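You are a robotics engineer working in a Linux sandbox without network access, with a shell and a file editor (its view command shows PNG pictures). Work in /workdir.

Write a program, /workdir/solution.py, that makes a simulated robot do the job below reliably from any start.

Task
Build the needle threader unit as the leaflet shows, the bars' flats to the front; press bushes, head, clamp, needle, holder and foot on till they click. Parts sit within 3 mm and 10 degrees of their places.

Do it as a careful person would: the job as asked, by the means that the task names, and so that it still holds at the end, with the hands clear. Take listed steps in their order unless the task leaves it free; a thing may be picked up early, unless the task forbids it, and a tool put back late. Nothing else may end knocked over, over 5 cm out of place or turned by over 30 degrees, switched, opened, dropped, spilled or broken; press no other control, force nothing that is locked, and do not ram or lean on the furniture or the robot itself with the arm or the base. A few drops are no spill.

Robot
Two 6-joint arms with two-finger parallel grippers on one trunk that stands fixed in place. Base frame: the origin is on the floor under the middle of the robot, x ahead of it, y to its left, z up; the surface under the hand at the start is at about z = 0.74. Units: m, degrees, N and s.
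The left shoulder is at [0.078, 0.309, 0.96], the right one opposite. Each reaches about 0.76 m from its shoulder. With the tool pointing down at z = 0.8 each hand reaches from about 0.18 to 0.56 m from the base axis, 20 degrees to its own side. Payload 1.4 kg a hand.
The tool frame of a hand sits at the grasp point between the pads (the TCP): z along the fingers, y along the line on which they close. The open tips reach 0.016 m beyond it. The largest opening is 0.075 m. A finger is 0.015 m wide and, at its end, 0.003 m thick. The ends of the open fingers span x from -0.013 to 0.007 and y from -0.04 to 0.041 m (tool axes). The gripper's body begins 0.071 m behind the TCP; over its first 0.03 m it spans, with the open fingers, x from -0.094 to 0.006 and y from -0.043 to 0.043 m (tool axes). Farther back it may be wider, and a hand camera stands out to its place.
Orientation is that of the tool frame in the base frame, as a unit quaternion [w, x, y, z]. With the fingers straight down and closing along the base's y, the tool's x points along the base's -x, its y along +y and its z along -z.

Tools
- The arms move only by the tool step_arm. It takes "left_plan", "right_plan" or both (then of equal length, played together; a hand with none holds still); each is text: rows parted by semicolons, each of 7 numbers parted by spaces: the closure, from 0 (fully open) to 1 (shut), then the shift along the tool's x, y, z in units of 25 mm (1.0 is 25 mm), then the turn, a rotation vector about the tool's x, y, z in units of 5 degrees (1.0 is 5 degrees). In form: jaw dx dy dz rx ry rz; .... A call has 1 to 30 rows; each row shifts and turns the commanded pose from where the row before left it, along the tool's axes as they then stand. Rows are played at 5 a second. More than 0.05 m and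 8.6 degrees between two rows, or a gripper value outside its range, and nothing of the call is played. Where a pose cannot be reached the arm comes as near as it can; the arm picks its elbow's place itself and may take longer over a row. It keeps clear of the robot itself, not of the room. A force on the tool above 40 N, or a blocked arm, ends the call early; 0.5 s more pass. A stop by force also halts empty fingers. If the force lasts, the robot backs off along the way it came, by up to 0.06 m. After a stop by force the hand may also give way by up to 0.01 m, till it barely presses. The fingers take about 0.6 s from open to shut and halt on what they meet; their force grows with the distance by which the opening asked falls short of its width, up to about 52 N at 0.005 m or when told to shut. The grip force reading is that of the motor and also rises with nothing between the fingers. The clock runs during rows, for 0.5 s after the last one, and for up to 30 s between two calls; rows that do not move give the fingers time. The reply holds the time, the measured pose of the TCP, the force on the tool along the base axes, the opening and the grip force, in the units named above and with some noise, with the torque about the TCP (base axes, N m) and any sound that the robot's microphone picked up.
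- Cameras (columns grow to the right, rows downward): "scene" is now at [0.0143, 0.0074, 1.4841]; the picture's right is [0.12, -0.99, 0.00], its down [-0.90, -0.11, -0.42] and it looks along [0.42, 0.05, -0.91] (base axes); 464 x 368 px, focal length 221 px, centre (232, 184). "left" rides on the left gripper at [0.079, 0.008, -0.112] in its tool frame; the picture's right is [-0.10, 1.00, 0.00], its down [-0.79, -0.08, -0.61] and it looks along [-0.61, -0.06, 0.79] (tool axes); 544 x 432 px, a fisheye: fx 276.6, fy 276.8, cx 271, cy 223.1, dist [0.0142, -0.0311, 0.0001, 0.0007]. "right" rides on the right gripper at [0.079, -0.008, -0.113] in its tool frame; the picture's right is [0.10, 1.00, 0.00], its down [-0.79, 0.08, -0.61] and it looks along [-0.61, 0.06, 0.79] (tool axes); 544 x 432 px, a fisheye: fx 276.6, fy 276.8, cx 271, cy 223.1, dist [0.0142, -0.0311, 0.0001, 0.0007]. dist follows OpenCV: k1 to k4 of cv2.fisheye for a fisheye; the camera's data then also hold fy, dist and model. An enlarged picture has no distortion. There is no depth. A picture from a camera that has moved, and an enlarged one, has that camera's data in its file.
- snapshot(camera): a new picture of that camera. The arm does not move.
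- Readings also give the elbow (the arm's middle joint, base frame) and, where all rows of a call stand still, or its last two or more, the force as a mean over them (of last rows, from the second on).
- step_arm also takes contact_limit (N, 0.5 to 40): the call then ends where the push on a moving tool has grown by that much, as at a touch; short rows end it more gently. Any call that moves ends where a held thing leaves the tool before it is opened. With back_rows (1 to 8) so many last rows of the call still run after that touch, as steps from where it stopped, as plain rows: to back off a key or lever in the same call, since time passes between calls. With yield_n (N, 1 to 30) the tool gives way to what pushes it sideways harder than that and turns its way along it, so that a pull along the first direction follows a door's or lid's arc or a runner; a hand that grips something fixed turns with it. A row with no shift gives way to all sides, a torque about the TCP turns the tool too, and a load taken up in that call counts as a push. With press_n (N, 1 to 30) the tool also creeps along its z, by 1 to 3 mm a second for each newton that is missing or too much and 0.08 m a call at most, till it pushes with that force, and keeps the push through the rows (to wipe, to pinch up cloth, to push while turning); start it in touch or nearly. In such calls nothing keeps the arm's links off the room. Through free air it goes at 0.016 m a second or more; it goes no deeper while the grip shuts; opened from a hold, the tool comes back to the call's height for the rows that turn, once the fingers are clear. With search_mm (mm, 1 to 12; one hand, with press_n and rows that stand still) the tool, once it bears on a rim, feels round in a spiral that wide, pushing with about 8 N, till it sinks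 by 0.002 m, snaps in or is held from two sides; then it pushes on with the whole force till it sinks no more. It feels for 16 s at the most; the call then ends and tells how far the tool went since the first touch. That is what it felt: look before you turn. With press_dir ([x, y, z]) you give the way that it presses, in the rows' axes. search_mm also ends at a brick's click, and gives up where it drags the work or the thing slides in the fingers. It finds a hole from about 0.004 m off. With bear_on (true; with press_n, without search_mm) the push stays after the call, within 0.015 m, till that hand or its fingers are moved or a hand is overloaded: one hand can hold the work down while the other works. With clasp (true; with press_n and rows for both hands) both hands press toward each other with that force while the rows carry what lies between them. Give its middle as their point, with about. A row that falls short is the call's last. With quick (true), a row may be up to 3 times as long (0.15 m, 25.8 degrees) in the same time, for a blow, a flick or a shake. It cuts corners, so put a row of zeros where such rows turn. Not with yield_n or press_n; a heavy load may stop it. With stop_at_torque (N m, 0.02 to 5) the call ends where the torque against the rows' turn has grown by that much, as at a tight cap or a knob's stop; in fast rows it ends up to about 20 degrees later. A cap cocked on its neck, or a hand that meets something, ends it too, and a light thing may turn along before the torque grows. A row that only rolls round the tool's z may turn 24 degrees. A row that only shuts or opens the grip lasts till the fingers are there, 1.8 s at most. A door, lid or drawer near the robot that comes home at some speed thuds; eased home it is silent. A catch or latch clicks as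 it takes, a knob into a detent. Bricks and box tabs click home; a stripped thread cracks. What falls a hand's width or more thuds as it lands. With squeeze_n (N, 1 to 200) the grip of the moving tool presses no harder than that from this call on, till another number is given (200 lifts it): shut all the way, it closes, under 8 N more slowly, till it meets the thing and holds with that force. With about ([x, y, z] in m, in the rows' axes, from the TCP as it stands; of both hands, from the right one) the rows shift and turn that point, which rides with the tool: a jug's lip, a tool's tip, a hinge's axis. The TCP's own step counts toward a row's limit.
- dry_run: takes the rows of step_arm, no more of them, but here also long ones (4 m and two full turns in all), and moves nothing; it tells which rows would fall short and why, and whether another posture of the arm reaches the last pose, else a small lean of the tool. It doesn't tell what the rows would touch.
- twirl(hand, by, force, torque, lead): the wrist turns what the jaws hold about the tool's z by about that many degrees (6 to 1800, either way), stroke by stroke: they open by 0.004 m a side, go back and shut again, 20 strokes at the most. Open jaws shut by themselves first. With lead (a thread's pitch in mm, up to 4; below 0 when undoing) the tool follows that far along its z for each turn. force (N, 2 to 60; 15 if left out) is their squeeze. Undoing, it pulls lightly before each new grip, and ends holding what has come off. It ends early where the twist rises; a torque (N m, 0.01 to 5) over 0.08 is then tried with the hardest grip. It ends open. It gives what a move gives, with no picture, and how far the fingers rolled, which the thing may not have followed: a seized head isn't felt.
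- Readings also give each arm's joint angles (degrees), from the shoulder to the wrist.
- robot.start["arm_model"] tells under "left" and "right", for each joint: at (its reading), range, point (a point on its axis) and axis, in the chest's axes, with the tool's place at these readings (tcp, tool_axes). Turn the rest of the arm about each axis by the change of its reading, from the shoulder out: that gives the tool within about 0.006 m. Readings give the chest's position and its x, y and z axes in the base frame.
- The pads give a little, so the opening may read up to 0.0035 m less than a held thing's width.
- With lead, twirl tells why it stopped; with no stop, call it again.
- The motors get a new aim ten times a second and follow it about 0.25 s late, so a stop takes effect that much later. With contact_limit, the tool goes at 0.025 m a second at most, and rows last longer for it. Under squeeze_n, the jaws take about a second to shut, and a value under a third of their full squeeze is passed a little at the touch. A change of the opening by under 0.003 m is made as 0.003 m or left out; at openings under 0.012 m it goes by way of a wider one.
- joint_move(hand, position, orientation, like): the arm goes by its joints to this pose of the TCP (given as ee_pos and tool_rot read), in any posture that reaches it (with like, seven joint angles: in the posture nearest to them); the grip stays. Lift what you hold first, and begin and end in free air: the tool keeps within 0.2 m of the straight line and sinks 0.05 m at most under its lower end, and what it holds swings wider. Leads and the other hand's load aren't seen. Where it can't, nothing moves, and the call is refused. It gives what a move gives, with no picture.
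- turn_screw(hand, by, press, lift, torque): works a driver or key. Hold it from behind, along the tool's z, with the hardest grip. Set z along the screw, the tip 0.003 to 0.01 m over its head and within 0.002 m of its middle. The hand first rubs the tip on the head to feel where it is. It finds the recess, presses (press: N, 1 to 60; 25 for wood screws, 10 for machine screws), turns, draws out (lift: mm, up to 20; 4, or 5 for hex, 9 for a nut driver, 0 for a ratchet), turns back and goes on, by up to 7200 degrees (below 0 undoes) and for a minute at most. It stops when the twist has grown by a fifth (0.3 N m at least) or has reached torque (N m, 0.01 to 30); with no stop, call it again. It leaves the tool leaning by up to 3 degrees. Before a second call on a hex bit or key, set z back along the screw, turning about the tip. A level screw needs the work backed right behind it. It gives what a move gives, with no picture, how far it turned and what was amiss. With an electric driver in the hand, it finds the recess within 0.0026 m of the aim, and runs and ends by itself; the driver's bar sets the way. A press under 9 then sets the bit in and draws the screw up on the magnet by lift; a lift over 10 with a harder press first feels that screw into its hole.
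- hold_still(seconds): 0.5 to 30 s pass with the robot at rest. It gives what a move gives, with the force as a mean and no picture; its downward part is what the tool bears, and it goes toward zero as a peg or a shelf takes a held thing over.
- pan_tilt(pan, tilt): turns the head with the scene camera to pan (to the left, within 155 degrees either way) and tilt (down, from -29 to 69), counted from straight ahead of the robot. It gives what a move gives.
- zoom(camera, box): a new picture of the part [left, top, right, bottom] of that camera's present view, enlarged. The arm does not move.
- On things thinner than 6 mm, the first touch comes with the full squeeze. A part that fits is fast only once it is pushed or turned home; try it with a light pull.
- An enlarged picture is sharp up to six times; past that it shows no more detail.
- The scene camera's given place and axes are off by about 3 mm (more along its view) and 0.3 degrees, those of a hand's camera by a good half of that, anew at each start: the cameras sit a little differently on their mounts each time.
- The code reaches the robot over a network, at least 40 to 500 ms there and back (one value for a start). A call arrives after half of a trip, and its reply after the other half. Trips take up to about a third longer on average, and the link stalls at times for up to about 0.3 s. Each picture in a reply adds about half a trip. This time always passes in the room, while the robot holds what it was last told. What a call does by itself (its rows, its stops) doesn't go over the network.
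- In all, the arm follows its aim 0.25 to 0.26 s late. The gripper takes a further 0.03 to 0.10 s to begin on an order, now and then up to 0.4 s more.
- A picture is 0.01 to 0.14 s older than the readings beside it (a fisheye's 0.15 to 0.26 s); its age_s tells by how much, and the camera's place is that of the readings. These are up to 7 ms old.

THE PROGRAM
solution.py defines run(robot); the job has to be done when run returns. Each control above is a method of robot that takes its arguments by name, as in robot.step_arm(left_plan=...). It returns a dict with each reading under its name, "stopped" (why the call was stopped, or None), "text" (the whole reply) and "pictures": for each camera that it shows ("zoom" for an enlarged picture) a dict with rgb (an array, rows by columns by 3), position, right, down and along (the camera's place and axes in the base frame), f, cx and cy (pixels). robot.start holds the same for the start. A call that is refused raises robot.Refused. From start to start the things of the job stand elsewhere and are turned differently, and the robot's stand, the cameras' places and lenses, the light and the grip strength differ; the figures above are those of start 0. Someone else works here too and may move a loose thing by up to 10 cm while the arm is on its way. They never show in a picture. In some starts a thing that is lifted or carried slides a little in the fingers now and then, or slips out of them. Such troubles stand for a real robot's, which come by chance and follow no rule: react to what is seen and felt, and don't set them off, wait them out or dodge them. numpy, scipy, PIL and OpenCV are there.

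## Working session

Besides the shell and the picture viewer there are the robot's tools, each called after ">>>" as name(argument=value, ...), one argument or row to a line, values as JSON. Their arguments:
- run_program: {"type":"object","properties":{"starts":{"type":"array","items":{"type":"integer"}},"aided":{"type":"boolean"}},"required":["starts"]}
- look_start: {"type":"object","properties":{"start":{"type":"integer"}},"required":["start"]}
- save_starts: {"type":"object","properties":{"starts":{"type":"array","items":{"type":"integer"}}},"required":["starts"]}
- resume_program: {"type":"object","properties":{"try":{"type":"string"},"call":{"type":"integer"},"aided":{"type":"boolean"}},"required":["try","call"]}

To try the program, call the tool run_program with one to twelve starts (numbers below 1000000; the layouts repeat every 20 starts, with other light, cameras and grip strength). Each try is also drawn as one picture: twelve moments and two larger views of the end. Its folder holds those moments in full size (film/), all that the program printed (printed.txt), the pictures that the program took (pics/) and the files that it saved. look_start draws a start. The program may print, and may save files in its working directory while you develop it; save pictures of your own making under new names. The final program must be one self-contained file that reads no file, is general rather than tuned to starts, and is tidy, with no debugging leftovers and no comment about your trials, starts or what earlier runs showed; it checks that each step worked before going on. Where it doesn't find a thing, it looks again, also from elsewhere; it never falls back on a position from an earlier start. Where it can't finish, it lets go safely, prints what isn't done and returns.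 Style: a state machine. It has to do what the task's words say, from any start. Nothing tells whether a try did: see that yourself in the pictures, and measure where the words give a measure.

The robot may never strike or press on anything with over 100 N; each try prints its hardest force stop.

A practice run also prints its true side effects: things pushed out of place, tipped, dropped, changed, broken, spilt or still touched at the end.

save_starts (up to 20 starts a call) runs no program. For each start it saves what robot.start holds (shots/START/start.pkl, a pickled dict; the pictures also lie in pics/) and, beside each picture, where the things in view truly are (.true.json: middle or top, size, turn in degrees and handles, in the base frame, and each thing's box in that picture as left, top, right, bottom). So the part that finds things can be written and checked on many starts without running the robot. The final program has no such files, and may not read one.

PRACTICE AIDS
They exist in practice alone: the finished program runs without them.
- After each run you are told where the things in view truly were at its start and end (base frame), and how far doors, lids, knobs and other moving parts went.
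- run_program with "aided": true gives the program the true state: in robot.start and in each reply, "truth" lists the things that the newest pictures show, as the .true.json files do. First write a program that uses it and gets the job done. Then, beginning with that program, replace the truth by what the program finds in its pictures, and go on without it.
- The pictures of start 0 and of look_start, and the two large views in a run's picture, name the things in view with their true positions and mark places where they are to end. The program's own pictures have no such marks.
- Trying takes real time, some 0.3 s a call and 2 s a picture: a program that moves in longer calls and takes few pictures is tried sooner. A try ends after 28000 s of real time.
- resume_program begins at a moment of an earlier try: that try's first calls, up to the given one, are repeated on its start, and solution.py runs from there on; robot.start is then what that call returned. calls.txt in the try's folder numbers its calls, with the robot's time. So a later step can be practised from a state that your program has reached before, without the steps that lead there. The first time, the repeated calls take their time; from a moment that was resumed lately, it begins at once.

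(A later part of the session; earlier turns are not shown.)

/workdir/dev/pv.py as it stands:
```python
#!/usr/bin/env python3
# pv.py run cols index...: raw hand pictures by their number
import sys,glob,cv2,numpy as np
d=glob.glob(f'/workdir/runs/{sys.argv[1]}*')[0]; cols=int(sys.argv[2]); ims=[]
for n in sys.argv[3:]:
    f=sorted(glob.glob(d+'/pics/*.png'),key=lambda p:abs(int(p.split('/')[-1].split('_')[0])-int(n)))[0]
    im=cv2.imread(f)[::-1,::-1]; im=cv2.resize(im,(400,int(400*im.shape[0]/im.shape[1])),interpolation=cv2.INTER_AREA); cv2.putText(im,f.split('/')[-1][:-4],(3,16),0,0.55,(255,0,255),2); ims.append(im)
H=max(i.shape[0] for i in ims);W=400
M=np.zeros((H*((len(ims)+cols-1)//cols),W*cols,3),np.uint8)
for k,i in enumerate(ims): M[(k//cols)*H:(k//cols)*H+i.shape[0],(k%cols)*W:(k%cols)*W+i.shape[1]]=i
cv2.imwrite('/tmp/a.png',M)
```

```bash
cd /workdir; cat src/s6*; cat runs/059_start553/printed.txt; cat runs/059_start558/printed.txt
```

```text
# ---------------------------------------------------------------- the bench: where things are, and finding them

def resting_poses(part):
    """The poses in which the part can lie on a level surface at height zero."""
    hulls = [ConvexHull(solid.points) for solid in part.shape.solids if solid.planes is not None or isinstance(solid, Wire)]
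    centre = np.average([h.points.mean(0) for h in hulls], axis=0, weights=[h.volume for h in hulls])
    points = part.shape.points - centre
    poses = []
    for down in ConvexHull(points).equations[:, :3]:
        axes = levelling(-down)
        rocked = unit(np.c_[circle(0, 0, 0.12, 16), -np.ones(16)]) @ axes
        stable = (points @ rocked.T).max(0).min() > (points @ down).max() - 0.005
        novel = all(abs(down[2] + T[2, 2]) > 0.2 if part.yaws is None else -down @ T[2, :3] < 0.9 for T in poses)
        if stable and novel and not (part.reversible and down[2] > 0.9):
            poses.append(pose(-axes @ centre * [1, 1, 0] - UP * (part.shape.points @ axes[2]).min(), axes))
    return poses


def settled(part, T):
    """The pose in which the part comes to rest when it is let go at T, touching a level surface."""
    rests = resting_poses(part)
    up = min(rests, key=lambda rest: abs(tilt(T) - tilt(rest)) if part.yaws is None else -rest[2, :3] @ T[2, :3])[2, :3]
    if part.yaws is None:
        up = np.r_[unit(T[2, :2]) * np.linalg.norm(up[:2]), up[2]]
    rest = pose(T[:3, 3], levelling(T[:3, :3] @ up) @ T[:3, :3])
    return raised(rest, carry(T, part.shape.points)[:, 2].min() - carry(rest, part.shape.points)[:, 2].min())


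def levelling(direction):
    """The least turn that makes this direction point up."""
    axis = np.cross(direction, UP)
    return turn((unit(axis) if np.linalg.norm(axis) > 1e-6 else np.eye(3)[1]) * np.arccos(np.clip(direction[2], -1, 1)))


def upright(T):
    """The pose with its lean taken out."""
    return pose(T[:3, 3], levelling(T[:3, 2]) @ T[:3, :3])


def tilt(T):
    """The angle, in degrees, between the pose's z and the vertical."""
    return np.arccos(np.clip(T[2, 2], -1, 1)) / DEG


class Bench:
    """The board with its stands, the frame and the parts."""

    def __init__(self, robot):
        self.robot = robot
        shapes = make_shapes()
        self.board = Body('board', np.eye(4), None, shapes['mat'], weight=0.3)
        self.stands, self.frame, self.room = (Body(name, np.eye(4), self.board, shapes[name]) for name in ('stands', 'frame', 'room'))
        self.plate = Body('plate', np.eye(4), None, Shape(box(-120, 163, -420, 420, 835, 869)))
        self.deck = Body('deck', np.eye(4), self.frame, Shape(box(-53, 53, -73, 73, BASE - 0.1, BASE, 6)))
        label = box(-50, -39, -51, 51, BASE, BASE + 0.1)
        self.on_deck = Body('tower and label', np.eye(4), self.frame, Shape(*shapes['frame'].solids[1:], label))
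        self.parts = make_parts()
        for part in self.parts:
            part.shape = shapes['bush' if 'bush' in part.name else part.name.replace(' ', '_')]
            if part.home:
                part.put(self.board, pose(part.home))
        self.named = {body.name: body for body in self.parts + [self.frame]}
        self.frame.seat = np.eye(4)
        self.rods = [self.named[name] for name in ('presser bar', 'needle bar', 'shaft')]

    def things(self, but=None):
        return [self.board, self.stands, self.frame] + [part for part in self.parts if part.known and part is not but]

    def obstacles(self, but=None):
        return self.things(but)[1:] + [self.room, self.plate]

    def seat_place(self, part, height=0.0):
        """Where the part's origin is when it is so high over its seat, as its carrier now stands."""
        carrier = self.named[part.onto]
        return carry(carrier.world() @ inverse(carrier.seat), part.seat[:3, 3] + height * UP)

    def push_fit_under(self, part):
        """The fitted push fit that the work on this part is likeliest to pull out."""
        fitted = [other for other in self.parts if other.press and other.done]
        return min(fitted, key=lambda other: np.linalg.norm((other.seat - part.seat)[:2, 3]))

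    def off_board(self, places):
        """How far outside the board's outline the places are; below zero on it."""
        x, y, _ = carry(inverse(self.board.local), places).T
        return np.maximum(np.abs(x + 25) - 150, np.abs(y) - 310)

    def floor_under(self, places):
        """The level on which a loose part rests at these places."""
        on_base = np.all(np.abs(carry(inverse(self.frame.world()), places)[:, :2]) < [55, 75], axis=1)
        return np.where(on_base, BASE, np.where(self.off_board(places) > 4, TABLE, MAT))

    # the head's camera

    def view(self, camera=None, box=None):
        if box is None:
            picture = self.robot.snapshot(camera='scene')['pictures']['scene']
        else:
            picture = self.robot.zoom(camera='scene', box=box)['pictures']['zoom']
        return View(picture, camera or Body('head', camera_pose(picture)))

    def face(self, place):
        self.robot.pan_tilt(pan=np.arctan2(place[1], place[0]) / DEG, tilt=min(np.arctan2(730, np.hypot(*place[:2])) / DEG, 68))

    def close_up(self, whole, place, width):
        return self.view(whole.camera, whole.box_round(place, width, 0.79))

    def guess_board(self, view):
        """A rough pose of the board from the green patch that is most like it."""
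        red, green, blue = cv2.GaussianBlur(view.image, (0, 0), 1).transpose(2, 0, 1)
        guesses = []
        for limit in np.linspace(-0.04, 0.1, 8):
            mask = (green - red > limit * (green + red)) & (green > 1.1 * blue)
            _, labels, stats, _ = cv2.connectedComponentsWithStats(mask.astype(np.uint8))
            for k in np.flatnonzero(stats[1:, cv2.CC_STAT_AREA] > 1500) + 1:
                points = view.on_level(np.argwhere(labels == k)[:, ::-1] + 0.5, BOARD_HEIGHT)[:, :2].astype(np.float32)
                yaw = ((cv2.minAreaRect(points)[2] + 45) % 90 - 45) * DEG
                (near, right), (far, left) = np.percentile(points @ about(2, yaw)[:2, :2], [0.2, 99.8], axis=0)
                misfit = abs(left - right - 606) + max(far - near - 290, 0.3 * (290 - far + near))
                guesses.append((misfit, pose(about(2, yaw) @ [far - 118, (left + right) / 2, BOARD_HEIGHT], about(2, yaw))))
        return min(guesses, key=lambda guess: guess[0], default=(np.inf, None))

    def find_board(self):
        for pan, tilt in ((0, 60), (25, 58), (-25, 58), (0, 45)):
            self.robot.pan_tilt(pan=pan, tilt=tilt)
            whole = self.view()
            misfit, guess = self.guess_board(whole)
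            if misfit < 80:
                self.board.local, self.board.cov = guess, spread([12, 12, 2], [0.2, 0.2, 2])
                fit = Fit([self.close_up(whole, guess[:3, 3], 170)], self.things(), self.things() + [self.plate], [self.board])
                fit.search([8, 4, 2])
                fit.refine([2, 1.5, 1, 1])
                if fit.support([self.stands, self.frame])[0] > 0.2:
                    self.board.local = upright(self.board.local)
                    return True
        return False

    # loose parts

    def scale(self, view):
        """Pixels to the mm on the bench, in the middle of the picture."""
        return view.focal[0] / np.linalg.norm(view.on_level(view.size / 2, BOARD_HEIGHT) - view.world()[:3, 3])

    def contrast(self, view):
        """A map, from 0 to 1, of how much each pixel stands out from its surroundings."""
        if 'contrast' not in view.maps:
            smooth = cv2.GaussianBlur(view.rgb, (0, 0), 0.8)
            change = np.log(smooth + 15.0) - np.log(cv2.medianBlur(smooth, min(2 * int(23 * self.scale(view)) + 1, 255)) + 15.0)
            light = change.mean(2)
            colour = np.linalg.norm(change - light[..., None], axis=2)
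            view.maps['contrast'] = np.clip(np.maximum(np.abs(light) / 0.3, colour / 0.16) - 0.5, 0, 1)
        return view.maps['contrast']

    def strangers(self, view, others):
        """Pixels at which something lies that the model does not explain, the most marked first."""
        scale = self.scale(view)
        frame = view.cover([self.frame], 4) & ~view.cover([self.deck]) | view.cover([self.on_deck], 4)
        known = view.cover(others + [self.stands, self.plate] + self.things()[3:], 4) | frame & ~bronze(view.image)
        for solid in self.board.shape.solids[0], self.room.shape.solids[1]:
            for ring in solid.points.reshape(2, -1, 3):
                cv2.polylines(known, [view.project(carry(self.board.local, ring)).astype(np.int32)], True, 1, 3)
        marked = cv2.GaussianBlur(self.contrast(view) * (1 - known), (0, 0), 4 * scale)
        rows, columns = np.nonzero((marked > 0.1) & (marked == cv2.dilate(marked, np.ones((int(14 * scale) | 1,) * 2))))
        return np.c_[columns, rows][np.argsort(-marked[rows, columns])] + 0.5

    def match(self, part, view, place, radius, others):
        """Lays the part, within radius of the place, in the resting pose that fits the picture best; gives how well."""
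        around = others + [body for body in self.things(part) if body is self.board or body.shape.reaches(body.world(), place, 110)]
        part.parent, part.cov = None, spread(1.5, 6)
        grid = np.mgrid[-1:1:17j, -1:1:17j, 0:1].reshape(3, -1).T * radius
        width = max(round(np.ptp(view.project(place + grid[:2]), axis=0).max()), 2)
        trials = []
        for rest, floor in product(resting_poses(part), (TABLE, MAT, BASE)):
            middle, level = carry(rest, sum(part.shape.bounds) / 2), self.board.local[2, 3] + floor
            spot = view.on_level(view.project(place), level + middle[2])
            possible = self.floor_under(spot + grid) == floor
            for yaw in range(0, 1 if part.plain and abs(rest[2, 2]) > 0.99 else 360, 15) if possible.any() else ():
                part.local = pose(spot, about(2, yaw * DEG)) @ pose(-middle) @ rest
                found = view.samples([part], [part] + around)
                if len(found['owner']) > 8:
                    pixels, normals, _ = view.linearise(found['points'], found['along'], [], [])
                    shifts = view.project(spot + grid[possible]) - view.project(spot)
                    u, v = np.clip(pixels + shifts[:, None], 0, view.size - 1).astype(int).transpose(2, 0, 1)
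                    scores = view.closeness(width)[View.bins(normals), v, u] @ found['weight'] / (found['weight'].sum() + 10)
                    trials.append((scores.max(), pose(grid[possible][scores.argmax()]) @ part.local))
        results = [(0, part.local)]
        for _, part.local in sorted(trials, key=lambda trial: -trial[0])[:6]:
            part.cov = lying_spread(part.local, radius / 8, 6)
            fit = Fit([view], [part], [part] + around, [part])
            fit.refine([width, width / 2 + 0.5, 1.5, 1])
            fit.resample()
            share, count = fit.support([part])
            filled = np.average(self.contrast(view), weights=view.cover([part]) + 1e-9)
            results.append((share * count / (count + 15) * min(filled / 0.4, 1), part.local))
        quality, part.local = max(results, key=lambda result: result[0])
        return quality

    def patches(self):
        """Places round which enlarged pictures cover the board and the table near it."""
        return carry(self.board.local, [(x, y, 0) for x in (-110, 100) for y in (-235, 0, 235)])

    def overview(self, others):
        """Pictures of all patches from the head."""
        self.face(self.board.local[:3, 3])
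        whole = self.view()
        whole.camera.cov = spread(6, 0.4)
        views = [self.close_up(whole, place, 110) for place in self.patches()]
        fit = Fit(views, self.things(), self.things() + others + [self.plate], [whole.camera])
        fit.search([10, 6, 3])
        fit.refine([2, 1.5, 1, 1])
        return views

    def scan(self, part, views, others):
        """The poses at which the pictures may show the loose part, the likeliest first."""
        finds = []
        for view in views:
            pixels = [pixel for pixel in self.strangers(view, others) if view.contains(pixel, 12) and
                      ('bush' not in part.name or bronze(cv2.getRectSubPix(view.image, (15, 15), tuple(pixel))).mean() > 0.25)]
            places = [view.on_level(pixel, BOARD_HEIGHT + 4) for pixel in pixels]
            places = [place for place in places if self.off_board(place) < 110 and carry(inverse(self.board.local), place)[0] < 190]
            for place in places[:10]:
                finds.append((self.match(part, view, place, 9, others) + 0.08 * (tilt(part.local) < 10), part.local))
        places = [place for quality, place in sorted(finds, key=lambda find: -find[0]) if quality > 0.25]
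        return [place for k, place in enumerate(places)
                if all(np.linalg.norm(place[:3, 3] - better[:3, 3]) > 22 for better in places[:k])]


def lying_spread(T, shift, degrees):
    """The covariance, in its own axes, of a pose that is only free to slide and swivel on a level surface."""
    back = block_diag(T[:3, :3].T, T[:3, :3].T)
    return back @ spread([shift, shift, 0.3], [1.5, 1.5, degrees]) @ back.T


def bronze(image):
    red, green, blue = image.transpose(2, 0, 1)
    return (red > 1.12 * green) & (green > 1.45 * blue)
Not done: front bush, presser bar, needle bar, shaft, presser spring, return spring, oil ring, lever, presser collar, stop collar, head, clamp, needle, holder, foot
grasp was cut short: the front bush is not between the fingers
grasp was cut short: stopped in row 1 (left hand): the force on the tool passed its limit at 40 N (the readings are from after the stop); the commanded pose is now the measured one
All parts are fitted.
```

```bash
cd /workdir; sed -n 105,200p runs/059_start558/calls.txt | cut -c1-150; python3 dev/pv.py 059_start558 3 170 176 181 185 186 195
```

```text
105 210.7 s step_arm
106 212.1 s step_arm
107 213.6 s step_arm
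108 215.0 s step_arm
109 216.4 s step_arm
110 217.8 s step_arm
111 219.2 s step_arm
112 222.1 s step_arm
113 223.6 s step_arm
114 225.0 s step_arm
115 225.3 s zoom
116 226.9 s hold_still
117 228.3 s step_arm
118 232.5 s step_arm
119 236.7 s joint_move
120 238.1 s step_arm
121 241.6 s step_arm
122 241.9 s snapshot
123 242.6 s zoom
124 250.5 s step_arm
125 253.7 s step_arm
126 255.0 s pan_tilt
127 255.3 s snapshot
128 255.8 s zoom
129 256.2 s zoom
130 256.7 s zoom
131 257.1 s zoom
132 257.6 s zoom
133 258.0 s zoom
134 263.7 s joint_move
135 265.1 s step_arm
136 273.2 s step_arm
137 276.4 s step_arm
138 276.7 s snapshot
139 277.4 s zoom
140 278.3 s zoom
141 282.1 s step_arm
142 283.6 s step_arm
143 286.4 s step_arm
144 287.8 s step_arm
145 288.1 s zoom
146 289.9 s step_arm
147 291.4 s step_arm
148 292.8 s step_arm
149 295.2 s step_arm
150 295.6 s zoom
151 299.0 s step_arm
152 305.7 s step_arm
153 305.9 s snapshot
154 306.8 s zoom
155 309.8 s step_arm
156 311.2 s step_arm
157 312.6 s step_arm
158 314.1 s step_arm
159 315.5 s step_arm
160 316.9 s step_arm
161 318.3 s step_arm
162 319.7 s step_arm
163 320.0 s zoom
164 322.0 s step_arm
165 323.4 s step_arm
166 325.1 s step_arm
167 326.7 s step_arm
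168 328.3 s step_arm
169 331.8 s step_arm
170 334.6 s step_arm
171 336.6 s step_arm
172 338.6 s step_arm
173 340.7 s step_arm
174 343.5 s step_arm
175 345.3 s step_arm
176 346.9 s step_arm
177 350.1 s step_arm
178 350.4 s zoom
179 352.4 s joint_move
180 354.1 s step_arm
181 359.5 s step_arm
182 359.8 s snapshot
183 360.4 s zoom
184 363.6 s step_arm
185 365.0 s step_arm
186 367.9 s step_arm
187 368.2 s zoom
188 370.0 s step_arm
189 371.5 s step_arm
190 372.9 s step_arm
191 374.4 s step_arm
192 375.8 s step_arm
193 378.2 s step_arm
194 378.5 s zoom
195 382.7 s step_arm
196 389.5 s step_arm
197 389.8 s snapshot
198 390.7 s zoom
199 393.4 s step_arm
200 394.9 s step_arm
```

View /tmp/a.png

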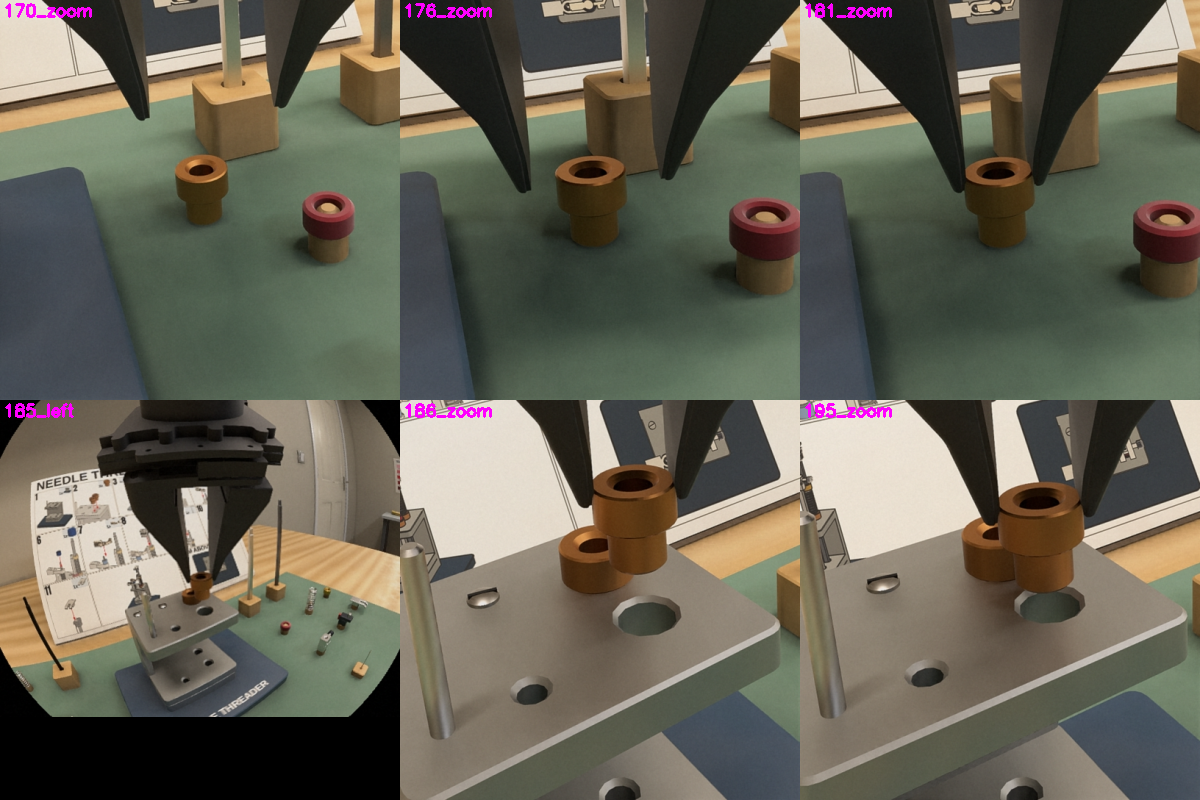

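```bash
cd /workdir; grep -n hold_still runs/059_start558/calls.txt; ls runs/059_start558; ls runs/059_start558/pics | grep -v json | tr '\n' ' ' | cut -c1-3000; cat src/s5*
```

```text
7:7 8.1 s hold_still
10:10 11.7 s hold_still
28:28 54.5 s hold_still
31:31 58.1 s hold_still
116:116 226.9 s hold_still
628:628 1252.9 s hold_still
630:630 1255.2 s hold_still
calls.txt
film
film.png
pics
printed.txt
solution.py
000_left.png 000_right.png 000_scene.png 004_scene.png 005_zoom.png 008_zoom.png 012_zoom.png 015_left.png 017_left.png 022_left.png 023_zoom.png 028_zoom.png 036_zoom.png 040_zoom.png 044_right.png 047_right.png 051_right.png 052_zoom.png 057_zoom.png 065_scene.png 066_zoom.png 067_zoom.png 068_zoom.png 069_zoom.png 070_zoom.png 071_zoom.png 077_left.png 078_zoom.png 079_zoom.png 084_zoom.png 090_zoom.png 094_left.png 095_zoom.png 098_zoom.png 105_zoom.png 122_zoom.png 127_left.png 128_zoom.png 129_zoom.png 142_zoom.png 150_left.png 151_zoom.png 156_scene.png 157_zoom.png 158_zoom.png 159_zoom.png 160_zoom.png 161_zoom.png 162_zoom.png 168_left.png 169_zoom.png 170_zoom.png 176_zoom.png 181_zoom.png 185_left.png 186_zoom.png 195_zoom.png 212_zoom.png 217_left.png 218_zoom.png 222_zoom.png 229_zoom.png 233_left.png 234_zoom.png 239_zoom.png 256_zoom.png 261_left.png 262_zoom.png 268_zoom.png 278_zoom.png 282_left.png 283_zoom.png 296_zoom.png 298_zoom.png 303_zoom.png 317_zoom.png 321_left.png 322_zoom.png 326_zoom.png 330_zoom.png 333_left.png 334_zoom.png 342_zoom.png 344_zoom.png 358_zoom.png 362_left.png 363_zoom.png 369_zoom.png 377_zoom.png 380_left.png 381_zoom.png 384_zoom.png 396_zoom.png 400_left.png 401_zoom.png 405_zoom.png 408_zoom.png 411_zoom.png 414_left.png 415_zoom.png 418_zoom.png 421_zoom.png 435_zoom.png 440_left.png 441_zoom.png 446_zoom.png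 449_zoom.png 453_zoom.png 456_left.png 457_zoom.png 462_zoom.png 465_zoom.png 468_zoom.png 470_zoom.png 479_zoom.png 483_left.png 484_zoom.png 492_zoom.png 494_zoom.png 498_left.png 499_zoom.png 503_zoom.png 515_zoom.png 520_left.png 521_zoom.png 525_zoom.png 528_zoom.png 531_left.png 532_zoom.png 536_zoom.png 543_zoom.png 549_left.png 550_zoom.png 553_zoom.png 558_zoom.png 561_left.png 562_zoom.png 570_zoom.png 576_zoom.png 581_left.png 582_zoom.png 588_zoom.png 591_zoom.png 594_left.png 595_zoom.png 598_zoom.png 600_zoom.png 606_zoom.png 623_zoom.png 628_left.png 629_zoom.png 639_zoom.png 645_zoom.png 648_left.png 649_zoom.png 656_zoom.png 659_zoom.png 670_zoom.png 675_left.png 676_zoom.png 680_zoom.png 694_left.png 695_zoom.png 698_zoom.png 700_zoom.png 703_left.png 704_zoom.png 707_zoom.png 712_zoom.png 716_zoom.png 720_zoom.png 729_left.png 730_zoom.png 735_zoom.png 738_zoom.png 747_zoom.png 751_left.png 752_zoom.png 758_zoom.png 766_zoom.png 769_left.png 770_zoom.png 775_zoom.png 790_zoom.png 795_left.png 796_zoom.png 801_zoom.png 804_zoom.png 808_left.png 809_zoom.png 816_zoom.png 826_zoom.png 829_zoom.png 842_zoom.png 


# ---------------------------------------------------------------- the hands

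OPENING = 75.0
STIFFNESS = np.array([80, 80, 80, 10, 10, 10]) * 1000.0         # N mm per radian
SCATTER = np.array([0.08, 0.13, 0.13, 0.14, 0.1, 0.08]) * DEG   # how much the step that follows a tug varies
BACKLASH = np.array([0.1, 0, 0, 0, 0.06, 0.03]) * DEG
FLEX = 0.04                         # the share of a motor's pull that shows in its reading alone
TIP = np.array([6.2, 0, 15.5])      # the fingers' leading corner
TIP_MARGIN = 1.65                   # how far short of a surface that corner is at a touch

# How far a sliding joint trails its aim, and the tug of one row that just breaks it loose; each way.
LAG = np.array([[0.48, 1.45, 0.85, 1.15, 1.25, 0.8], [0.48, 1.85, 1.35, 1.2, 1.25, 0.9]]) * DEG
TUG = np.array([[0.7, 1.8, 1.55, 1.75, 1.5, 1.15], [0.7, 2.3, 1.7, 1.8, 1.5, 1.1]]) * DEG

# Sections through a finger: their z, the x of its back and its front, the y of its inner and its outer face.
FINGER_SECTIONS = ((15.5, -3.6, 6.2, 0, 3), (4.4, -15, 6.3, 0, 4.9), (-11.7, -32, 6.3, 0.4, 7.7),
                   (-52, -75, 7, 2.7, 23.8), (-68, -88, 7, 2.7, 24))


def drag(q):
    """How the joints' friction compares with the usual: the shoulder's grows with its load."""
    return 1 + np.eye(6)[1] * 0.75 * (np.sin(q[1]) - 0.45)


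def finger_shape(sign):
    rings = [[(x, sign * y, z) for x, y in ((back, inner), (front, inner), (front, outer), (back, outer))]
             for z, back, front, inner, outer in FINGER_SECTIONS]
    return Shape(Solid(rings[:3]), Solid(rings[2:]))


def palm_shape(side):
    """The gripper's body, the wrist and the camera on its stalk."""
    return Shape(box(-96, 8, -46, 46, -105, -69), box(-83, 0, -39, 39, -215, -105),
                 box(62, 96, 7 * side - 16, 7 * side + 16, -134, -100), beam(-10, 7 * side, -170, 79, 7 * side, -122, 20, 20))


class ArmErrors:
    """A Kalman filter for how the hand's true pose differs from the one that the motors report.

    Its state: joint offsets, joint sag, a twist of the tool, a shift of the base, and a
    remainder that fades as the hand moves on.
    """

    REMAINDER = spread(1.2, 0.3)

    def __init__(self, side):
        self.side, self.state, self.last = side, np.zeros(30), None
        self.cov = block_diag(np.eye(6) * (1.5 * DEG) ** 2, np.eye(6) * (0.7 * DEG) ** 2, spread(6, 3), spread(4, 0.3), self.REMAINDER)

    def fade(self, T):
        step = np.full(6, np.inf) if self.last is None else step_between(self.last, T)
        return np.exp(-np.linalg.norm(step[:3]) / 400 - np.linalg.norm(step[3:]) / 1.5)

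    def true_pose(self, q):
        offsets, sag, twist, base, remainder = self.state.reshape(5, 6)
        bent = forward(self.side, q + offsets + sag * jacobian(self.side, q)[2] / 400)
        return stepped(stepped(np.eye(4), base) @ bent, twist + remainder * self.fade(forward(self.side, q)))

    def joints_for(self, T):
        """The readings at which the hand truly has this pose, or None beyond its reach."""
        read = T
        for _ in range(3):
            q = joints(self.side, read)
            if q is None:
                return None
            read = read @ inverse(self.true_pose(q)) @ T
        return joints(self.side, read)

    def doubt(self):
        """Allows for a knock: the board may have slid, or the arm have shifted in its play."""
        self.cov[18:, 18:] += block_diag(spread([8, 8, 0.5], [0.05, 0.05, 1]), spread(3, 0.7))

    def predict(self, q):
        """Carries the filter to these readings; gives the covariance of the hand's pose."""
        T, J = forward(self.side, q), jacobian(self.side, q)
        fade, self.last = self.fade(T), T
        scale = np.r_[np.ones(24), np.full(6, fade)]
        self.state, self.cov = self.state * scale, self.cov * np.outer(scale, scale)
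        back = block_diag(T[:3, :3].T, T[:3, :3].T)
        play = back @ J * (0.6 * BACKLASH + 0.025 * DEG)
        self.cov[24:, 24:] += (1 - fade ** 2) * self.REMAINDER + spread(0.15, 0.05) + play @ play.T
        base = np.block([[np.eye(3), np.cross(np.eye(3), T[:3, 3]).T], [np.zeros((3, 3)), np.eye(3)]])
        self.rates = np.c_[back @ J, back @ J * J[2] / 400, np.eye(6), back @ base, np.eye(6)]
        return self.rates @ self.cov @ self.rates.T

    def correct(self, q, seen, cov):
        """Takes in the pose and covariance that a fit made of the predicted ones."""
        before = self.rates @ self.cov @ self.rates.T
        gain = self.cov @ self.rates.T @ np.linalg.inv(before)
        for _ in range(3):
            self.state = self.state + gain @ step_between(self.true_pose(q), seen)
        self.cov = self.cov - gain @ (before - cov) @ gain.T


class Interrupted(Exception):
    """A call to the robot ended before its last row."""


class Hand:
    """One arm, steered in joint angles, with its gripper and camera."""

    def __init__(self, robot, name):
        self.robot, self.name, self.side = robot, name, 1 if name == 'left' else -1
        self.errors = ArmErrors(self.side)
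        self.tool = Body(name, np.eye(4), None, palm_shape(self.side))
        self.fingers = [Body('finger', np.eye(4), self.tool, finger_shape(sign)) for sign in (1, -1)]
        self.screens = self.fingers + [Body('palm', np.eye(4), self.tool, Shape(box(-100, 12, -52, 52, -105, -66)))]
        self.rest = joints(self.side, pose((250, 520 * self.side, 1000), tool_axes(45 * self.side, 10)))
        self.lag, self.tug = LAG.copy(), TUG.copy()
        self.closure, self.aim = 0.0, None
        self.clicks = 0     # push fits heard going home, less those heard coming out
        self.take(robot.start)
        self.mount = inverse(forward(self.side, self.q)) @ camera_pose(robot.start['pictures'][name])
        self.camera = Body('camera', self.mount, self.tool)
        self.lens = View(robot.start['pictures'][name], self.camera)

    # readings

    def take(self, reply):
        """Takes in a reply; the joint angles are coarse, so the tool's position refines them."""
        self.posture = reply[self.name + '_joint angles']
        mirror = np.array([1, 0, 0, 0, 1, 1]) * (self.side > 0)
        angles = (np.delete(self.posture, 2) * (1 - 2 * mirror) + 180 * mirror * np.eye(6)[4]) * DEG
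        J, miss = jacobian(self.side, angles)[:3], np.array(reply[self.name + '_ee_pos']) * 1000 - forward(self.side, angles)[:3, 3]
        self.locate(angles + J.T @ np.linalg.solve(J @ J.T + np.eye(3) * 150 ** 2, miss))
        self.gap = reply[self.name + '_finger_gap'] * 1000
        sounds = ''.join(re.findall('heard:.*', reply.get('text', '')))
        self.clicks += len(re.findall('click|snap', sounds)) - sounds.count('pop')
        self.fingers[0].local, self.fingers[1].local = pose((0, self.gap / 2, 0)), pose((0, -self.gap / 2, 0))

    def locate(self, reading):
        """Takes in the angles that the motors report; with no aim known, the aim is taken to be there."""
        self.aim = reading if self.aim is None else self.aim
        pull = self.aim - reading
        self.q = reading - FLEX * pull - BACKLASH * np.clip(pull / (0.35 * LAG[0]), -1, 1)
        self.tool.local = self.errors.true_pose(self.q)
        self.misread = inverse(self.tool.local) @ forward(self.side, reading)

    def margin(self, T):
        """How far, in degrees, the joints stay from their stops when the hand has this pose."""
        return joint_margin(joints(self.side, T @ self.misread))

    def view(self, box=None):
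        """A new picture, whole or enlarged."""
        if box is None:
            picture = self.robot.snapshot(camera=self.name)['pictures'][self.name]
        else:
            picture = self.robot.zoom(camera=self.name, box=box)['pictures']['zoom']
        self.locate(joints(self.side, camera_pose(picture) @ inverse(self.mount)))
        return View(picture, self.camera)

    def calibrate(self):
        """Finds how the camera sits on its mount from the outlines of the fingers."""
        self.camera.cov = spread([1.5, 1.5, 3], 0.17)
        for gap in (45, 14):
            self.open_to(gap)
            self.wait(0.5)
            fit = Fit([self.view([172, 160, 372, 360])], self.fingers, self.fingers, [self.camera])
            fit.solve()
            self.camera.cov = fit.cov + spread(0.1, 0.01)

    def lengthen(self, drop):
        """Takes the fingertips to be so much lower than thought, by being farther from the camera along its line of sight."""
        sight = TIP - self.camera.local[:3, 3]
        shift = sight * drop / -(self.tool.local[2, :3] @ sight)
        self.camera.local, self.tool.local = pose(-shift) @ self.camera.local, self.tool.local @ pose(shift)
        self.errors.state[12:15] += shift

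    # calls

    def send(self, steps, **options):
        rows = np.c_[np.full(len(steps), self.closure), steps / np.repeat([25, 5 * DEG], 3)]
        plan = '; '.join(' '.join(f'{value:.5f}' for value in row) for row in rows)
        return self.robot.step_arm(**{self.name + '_plan': plan}, **options)

    def play(self, aims, **options):
        """Sends one row for each of the joint aims."""
        rows = []
        for aim in aims:
            aim = np.clip(aim, JOINT_RANGE[:, 0] + DEG, JOINT_RANGE[:, 1] - DEG)
            step = step_between(forward(self.side, self.aim), forward(self.side, aim))
            count = int(max(np.linalg.norm(step[:3]) / 40, np.linalg.norm(step[3:]) / (6.5 * DEG))) + 1
            poses = [forward(self.side, q) for q in np.linspace(self.aim, aim, count + 1)]
            rows += [step_between(*pair) for pair in zip(poses, poses[1:])]
            self.aim = aim
        astray = False
        for first in range(0, len(rows), 30):
            reply = self.send(rows[first:first + 30], **options)
            self.aim = None if reply['stopped'] else self.aim
            self.take(reply)
            if reply['stopped']:
                self.wait(0.5)
                self.steady()
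                raise Interrupted(reply['stopped'])
            astray |= 'out of reach' in reply['text']
        if astray:
            self.steady()

    def wait(self, seconds):
        self.take(self.robot.hold_still(seconds=seconds))

    def jump(self, q):
        """Goes to these joint angles by the robot's own path, which also settles where its aim is."""
        T = forward(self.side, q)
        x, y, z, w = Rotation.from_matrix(T[:3, :3]).as_quat()
        reply = self.robot.joint_move(hand=self.name, position=list(T[:3, 3] / 1000), orientation=[w, x, y, z],
                                      like=list(self.posture))
        self.aim = q
        self.take(reply)

    def steady(self, retries=2):
        """Makes the robot aim at where the hand is. It refuses that right next to its own body; then the hand rises a little."""
        try:
            self.jump(self.q)
        except self.robot.Refused:
            if not retries:
                raise
            self.aim = None
            self.take(self.send([np.r_[20 * self.tool.local[2, :3], 0, 0, 0]]))
            self.steady(retries - 1)

    def open_to(self, gap):
        self.closure = float(np.clip(1 - gap / OPENING, 0, 1))
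        self.play([self.aim] * 3)

    def grip(self, force):
        self.closure = 1.0
        self.play([self.aim] * 7, squeeze_n=force)

    # motions

    def lead(self, change, q):
        """How far ahead the joints must aim to make this change."""
        return np.where(change > 0, *self.lag) * drag(q) * np.clip(change / (0.3 * DEG), -1, 1)

    def leg(self, start, end, pace):
        """Aims that ease the joints from start to end, at about pace mm a row."""
        step = step_between(forward(self.side, start), forward(self.side, end))
        count = int(max(np.linalg.norm(step[:3]), 250 * np.abs(end - start).max()) / pace) + 2
        shares = np.linspace(0, 1, count + 1)
        lead = self.lead(end - start, end)
        eased = [start + lead + (end - start) * (s + s * s * (3 - 2 * s)) / 2 for s in shares[1:]]
        return [start + 0.8 * self.lead(end - start, start), *eased, end + lead]

    def learn(self, change, end):
        """Corrects the lags by how far short of its end a free motion stopped."""
        for row, sign in enumerate((1, -1)):
            short = sign * (end - self.q) * (sign * change > 0.4 * DEG)
            self.lag[row] = np.clip(self.lag[row] + 0.45 * short, 0.4 * LAG[row], 1.8 * LAG[row])

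    def travel(self, path, pace=20):
        """Follows the path and comes to rest at its end."""
        starts = [self.q] + path[:-1]
        aims = [aim for start, end in zip(starts, path) for aim in self.leg(start, end, pace)]
        self.play(aims + [aims[-1], path[-1] + 0.3 * (aims[-1] - path[-1])])
        self.learn(path[-1] - starts[-1], path[-1])

    def slide(self, goal, pace=5, free=True):
        """Goes to the goal in a straight line."""
        start = self.tool.local
        step = step_between(start, goal)
        count = int(max(np.linalg.norm(step[:3]), 200 * np.linalg.norm(step[3:])) / pace) + 2
        path = [self.errors.joints_for(stepped(start, step * share)) for share in np.linspace(0, 1, count + 1)]
        if any(q is None for q in path):
            raise Interrupted('out of reach')
        leads = self.lead(np.diff(path, axis=0) * count, path[-1])
        aims = [path[0] + 0.8 * leads[0], *(path[1:] + leads)]
        self.play(aims + [aims[-1], aims[-1], path[-1] + 0.3 * leads[-1]])
        if free:
            if np.linalg.norm((goal - self.tool.local)[:3, 3]) > 15:
                raise Interrupted('the hand has stopped short')
            self.learn(path[-1] - path[0], path[-1])

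    def miss(self, goal, point):
        """What the hand lacks of the goal at a point (tool axes), and how each joint moves it there."""
        T, J = self.tool.local, jacobian(self.side, self.q)
        J[:3] += np.cross(J[3:].T, T[:3, :3] @ point).T
        return np.r_[carry(goal, point) - carry(T, point), T[:3, :3] @ step_between(T, goal)[3:]], J

    def jerk(self, change):
        """The offsets of the aims, for one row, that shift the joints by this little."""
        return np.sign(change) * np.where(change > 0, *self.tug) * drag(self.q) + change / 0.85

    def nudge(self, change):
        """Shifts the joints a little by a short tug, and learns from the outcome how hard to tug."""
        base, balance = self.q, np.subtract(*(self.lag - LAG)) / 2
        self.play([base + balance + self.jerk(change)] + [base + balance + change] * 2)
        if np.abs(self.q - base - change).max() > 2.5 * DEG:
            return self.steady()
        short = (change - self.q + base) * np.sign(change)
        more = np.where(short > 0.75 * np.abs(change), 0.3 * DEG + 0.5 * short, 0.6 * short)
        self.tug = np.clip(self.tug + np.array([change > 0, change < 0]) * more, 0.5 * TUG, 2.6 * TUG)

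    def settle(self, goal, point, slack, twist=2.5):
        """Nudges a point of the hand to where the goal has it; gives how far it was off, counted in slacks.

        The columns of slack span the error that may stay; twist is the turn about the vertical that may stay, in degrees.
        """
        scale = block_diag(np.linalg.inv(slack), np.diag(1 / (np.array([1.4, 1.4, twist]) * DEG)))
        first = np.linalg.norm(scale @ self.miss(goal, point)[0])
        for attempt in range(14):
            wanted, rates = (scale @ term for term in self.miss(goal, point))
            choices = []
            for subset in range(1, 64):
                used = rates * (subset >> np.arange(6) & 1)
                change = np.linalg.lstsq(used, wanted, rcond=None)[0]
                noise = np.linalg.norm(used, axis=0) * (SCATTER + 0.1 * np.abs(change))
                choices.append((np.sum((used @ change - wanted) ** 2) + 0.5 * noise @ noise, change * (np.abs(change) > 0.05 * DEG)))
            left, change = min(choices, key=lambda choice: choice[0])
            if wanted @ wanted < max(1 + attempt / 10, left + 0.2) or not change.any():
                break
            self.nudge(change * min(0.9, 1.5 * DEG / np.abs(change).max()))
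        return first

    def wiggle(self, radius):
        """Stirs the fingertips round a small square with the wrist, while the aims' push goes on."""
        base = self.aim
        steps = [self.jerk(np.eye(6)[joint] * sign * radius / lever) for sign in (1, -1, 0.3) for joint, lever in ((3, 240), (4, 180))]
        self.play([aim for step in steps for aim in (base + step, base)] + [base])

    def pushing(self, point, force):
        """The offsets of the joints' aims that make a point of the hand push straight down."""
        return -force * self.miss(self.tool.local, point)[1][2] / STIFFNESS
```

```bash
cd /workdir; sed -n 605,665p runs/059_start558/calls.txt | tr '\n' ';'; python3 dev/pv.py 059_start558 3 628 629 639 645 648 649
```

```text
605 1211.8 s step_arm;606 1213.8 s step_arm;607 1215.5 s step_arm;608 1217.3 s step_arm;609 1219.7 s step_arm;610 1221.1 s step_arm;611 1222.8 s step_arm;612 1226.2 s step_arm;613 1226.5 s zoom;614 1228.4 s joint_move;615 1230.0 s step_arm;616 1235.0 s step_arm;617 1235.3 s snapshot;618 1236.0 s zoom;619 1239.2 s step_arm;620 1240.6 s step_arm;621 1243.6 s step_arm;622 1243.9 s zoom;623 1245.8 s step_arm;624 1247.2 s step_arm;625 1248.6 s step_arm;626 1250.0 s step_arm;627 1251.6 s step_arm;628 1252.9 s hold_still;629 1253.9 s joint_move;630 1255.2 s hold_still;631 1256.8 s step_arm;632 1260.2 s step_arm;633 1261.7 s joint_move;634 1263.1 s step_arm;635 1265.6 s step_arm;636 1265.9 s snapshot;637 1266.5 s zoom;638 1269.7 s step_arm;639 1272.5 s step_arm;640 1272.8 s zoom;641 1275.6 s step_arm;642 1275.9 s zoom;643 1279.3 s step_arm;644 1285.3 s step_arm;645 1285.6 s snapshot;646 1286.4 s zoom;647 1289.7 s step_arm;648 1291.1 s step_arm;649 1291.4 s zoom;650 1293.5 s step_arm;651 1294.8 s step_arm;652 1296.3 s step_arm;653 1297.7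 s step_arm;654 1298.0 s zoom;655 1300.0 s step_arm;656 1301.4 s step_arm;657 1301.8 s zoom;658 1303.8 s step_arm;659 1305.2 s step_arm;660 1306.6 s step_arm;661 1306.9 s zoom;662 1309.1 s step_arm;663 1310.8 s step_arm;664 1312.4 s step_arm;665 1315.9 s step_arm;
```

View /tmp/a.png

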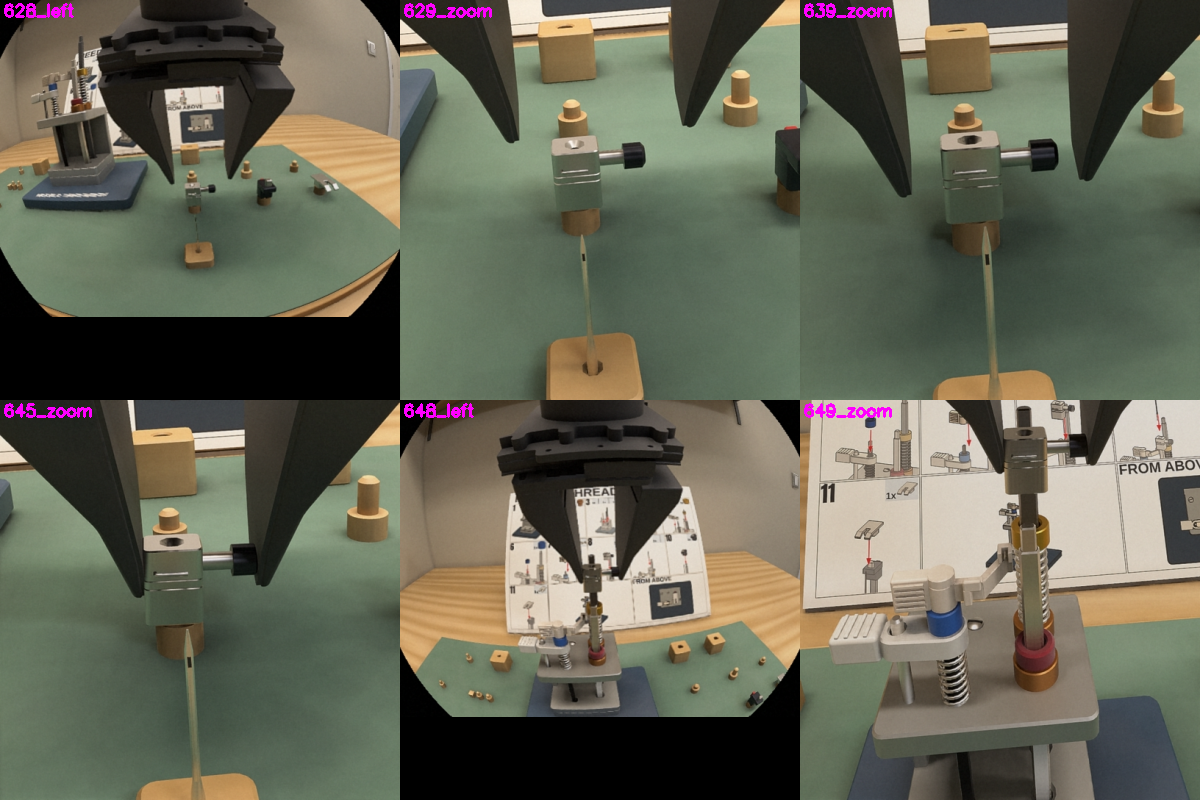

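```bash
cd /workdir; python3 - <<'E'
import os,re
calls=[l.split() for l in open('runs/059_start558/calls.txt')]
pc=[int(c[0]) for c in calls if c[-1] in('zoom','snapshot')]
pics=sorted(f for f in os.listdir('runs/059_start558/pics') if f.endswith('png') and not f.startswith('000'))
print(len(pc),len(pics))
for c,p in zip(pc,pics):
    if 590<c<650: print(c,p)
E
```

```text
191 191
591 648_left.png
592 649_zoom.png
599 656_zoom.png
602 659_zoom.png
613 670_zoom.png
617 675_left.png
618 676_zoom.png
622 680_zoom.png
636 694_left.png
637 695_zoom.png
640 698_zoom.png
642 700_zoom.png
645 703_left.png
646 704_zoom.png
649 707_zoom.png
```

```bash
cd /workdir; python3 dev/pv.py 059_start558 3 675 676 680 694 695 698
```

```text
(no output)
```

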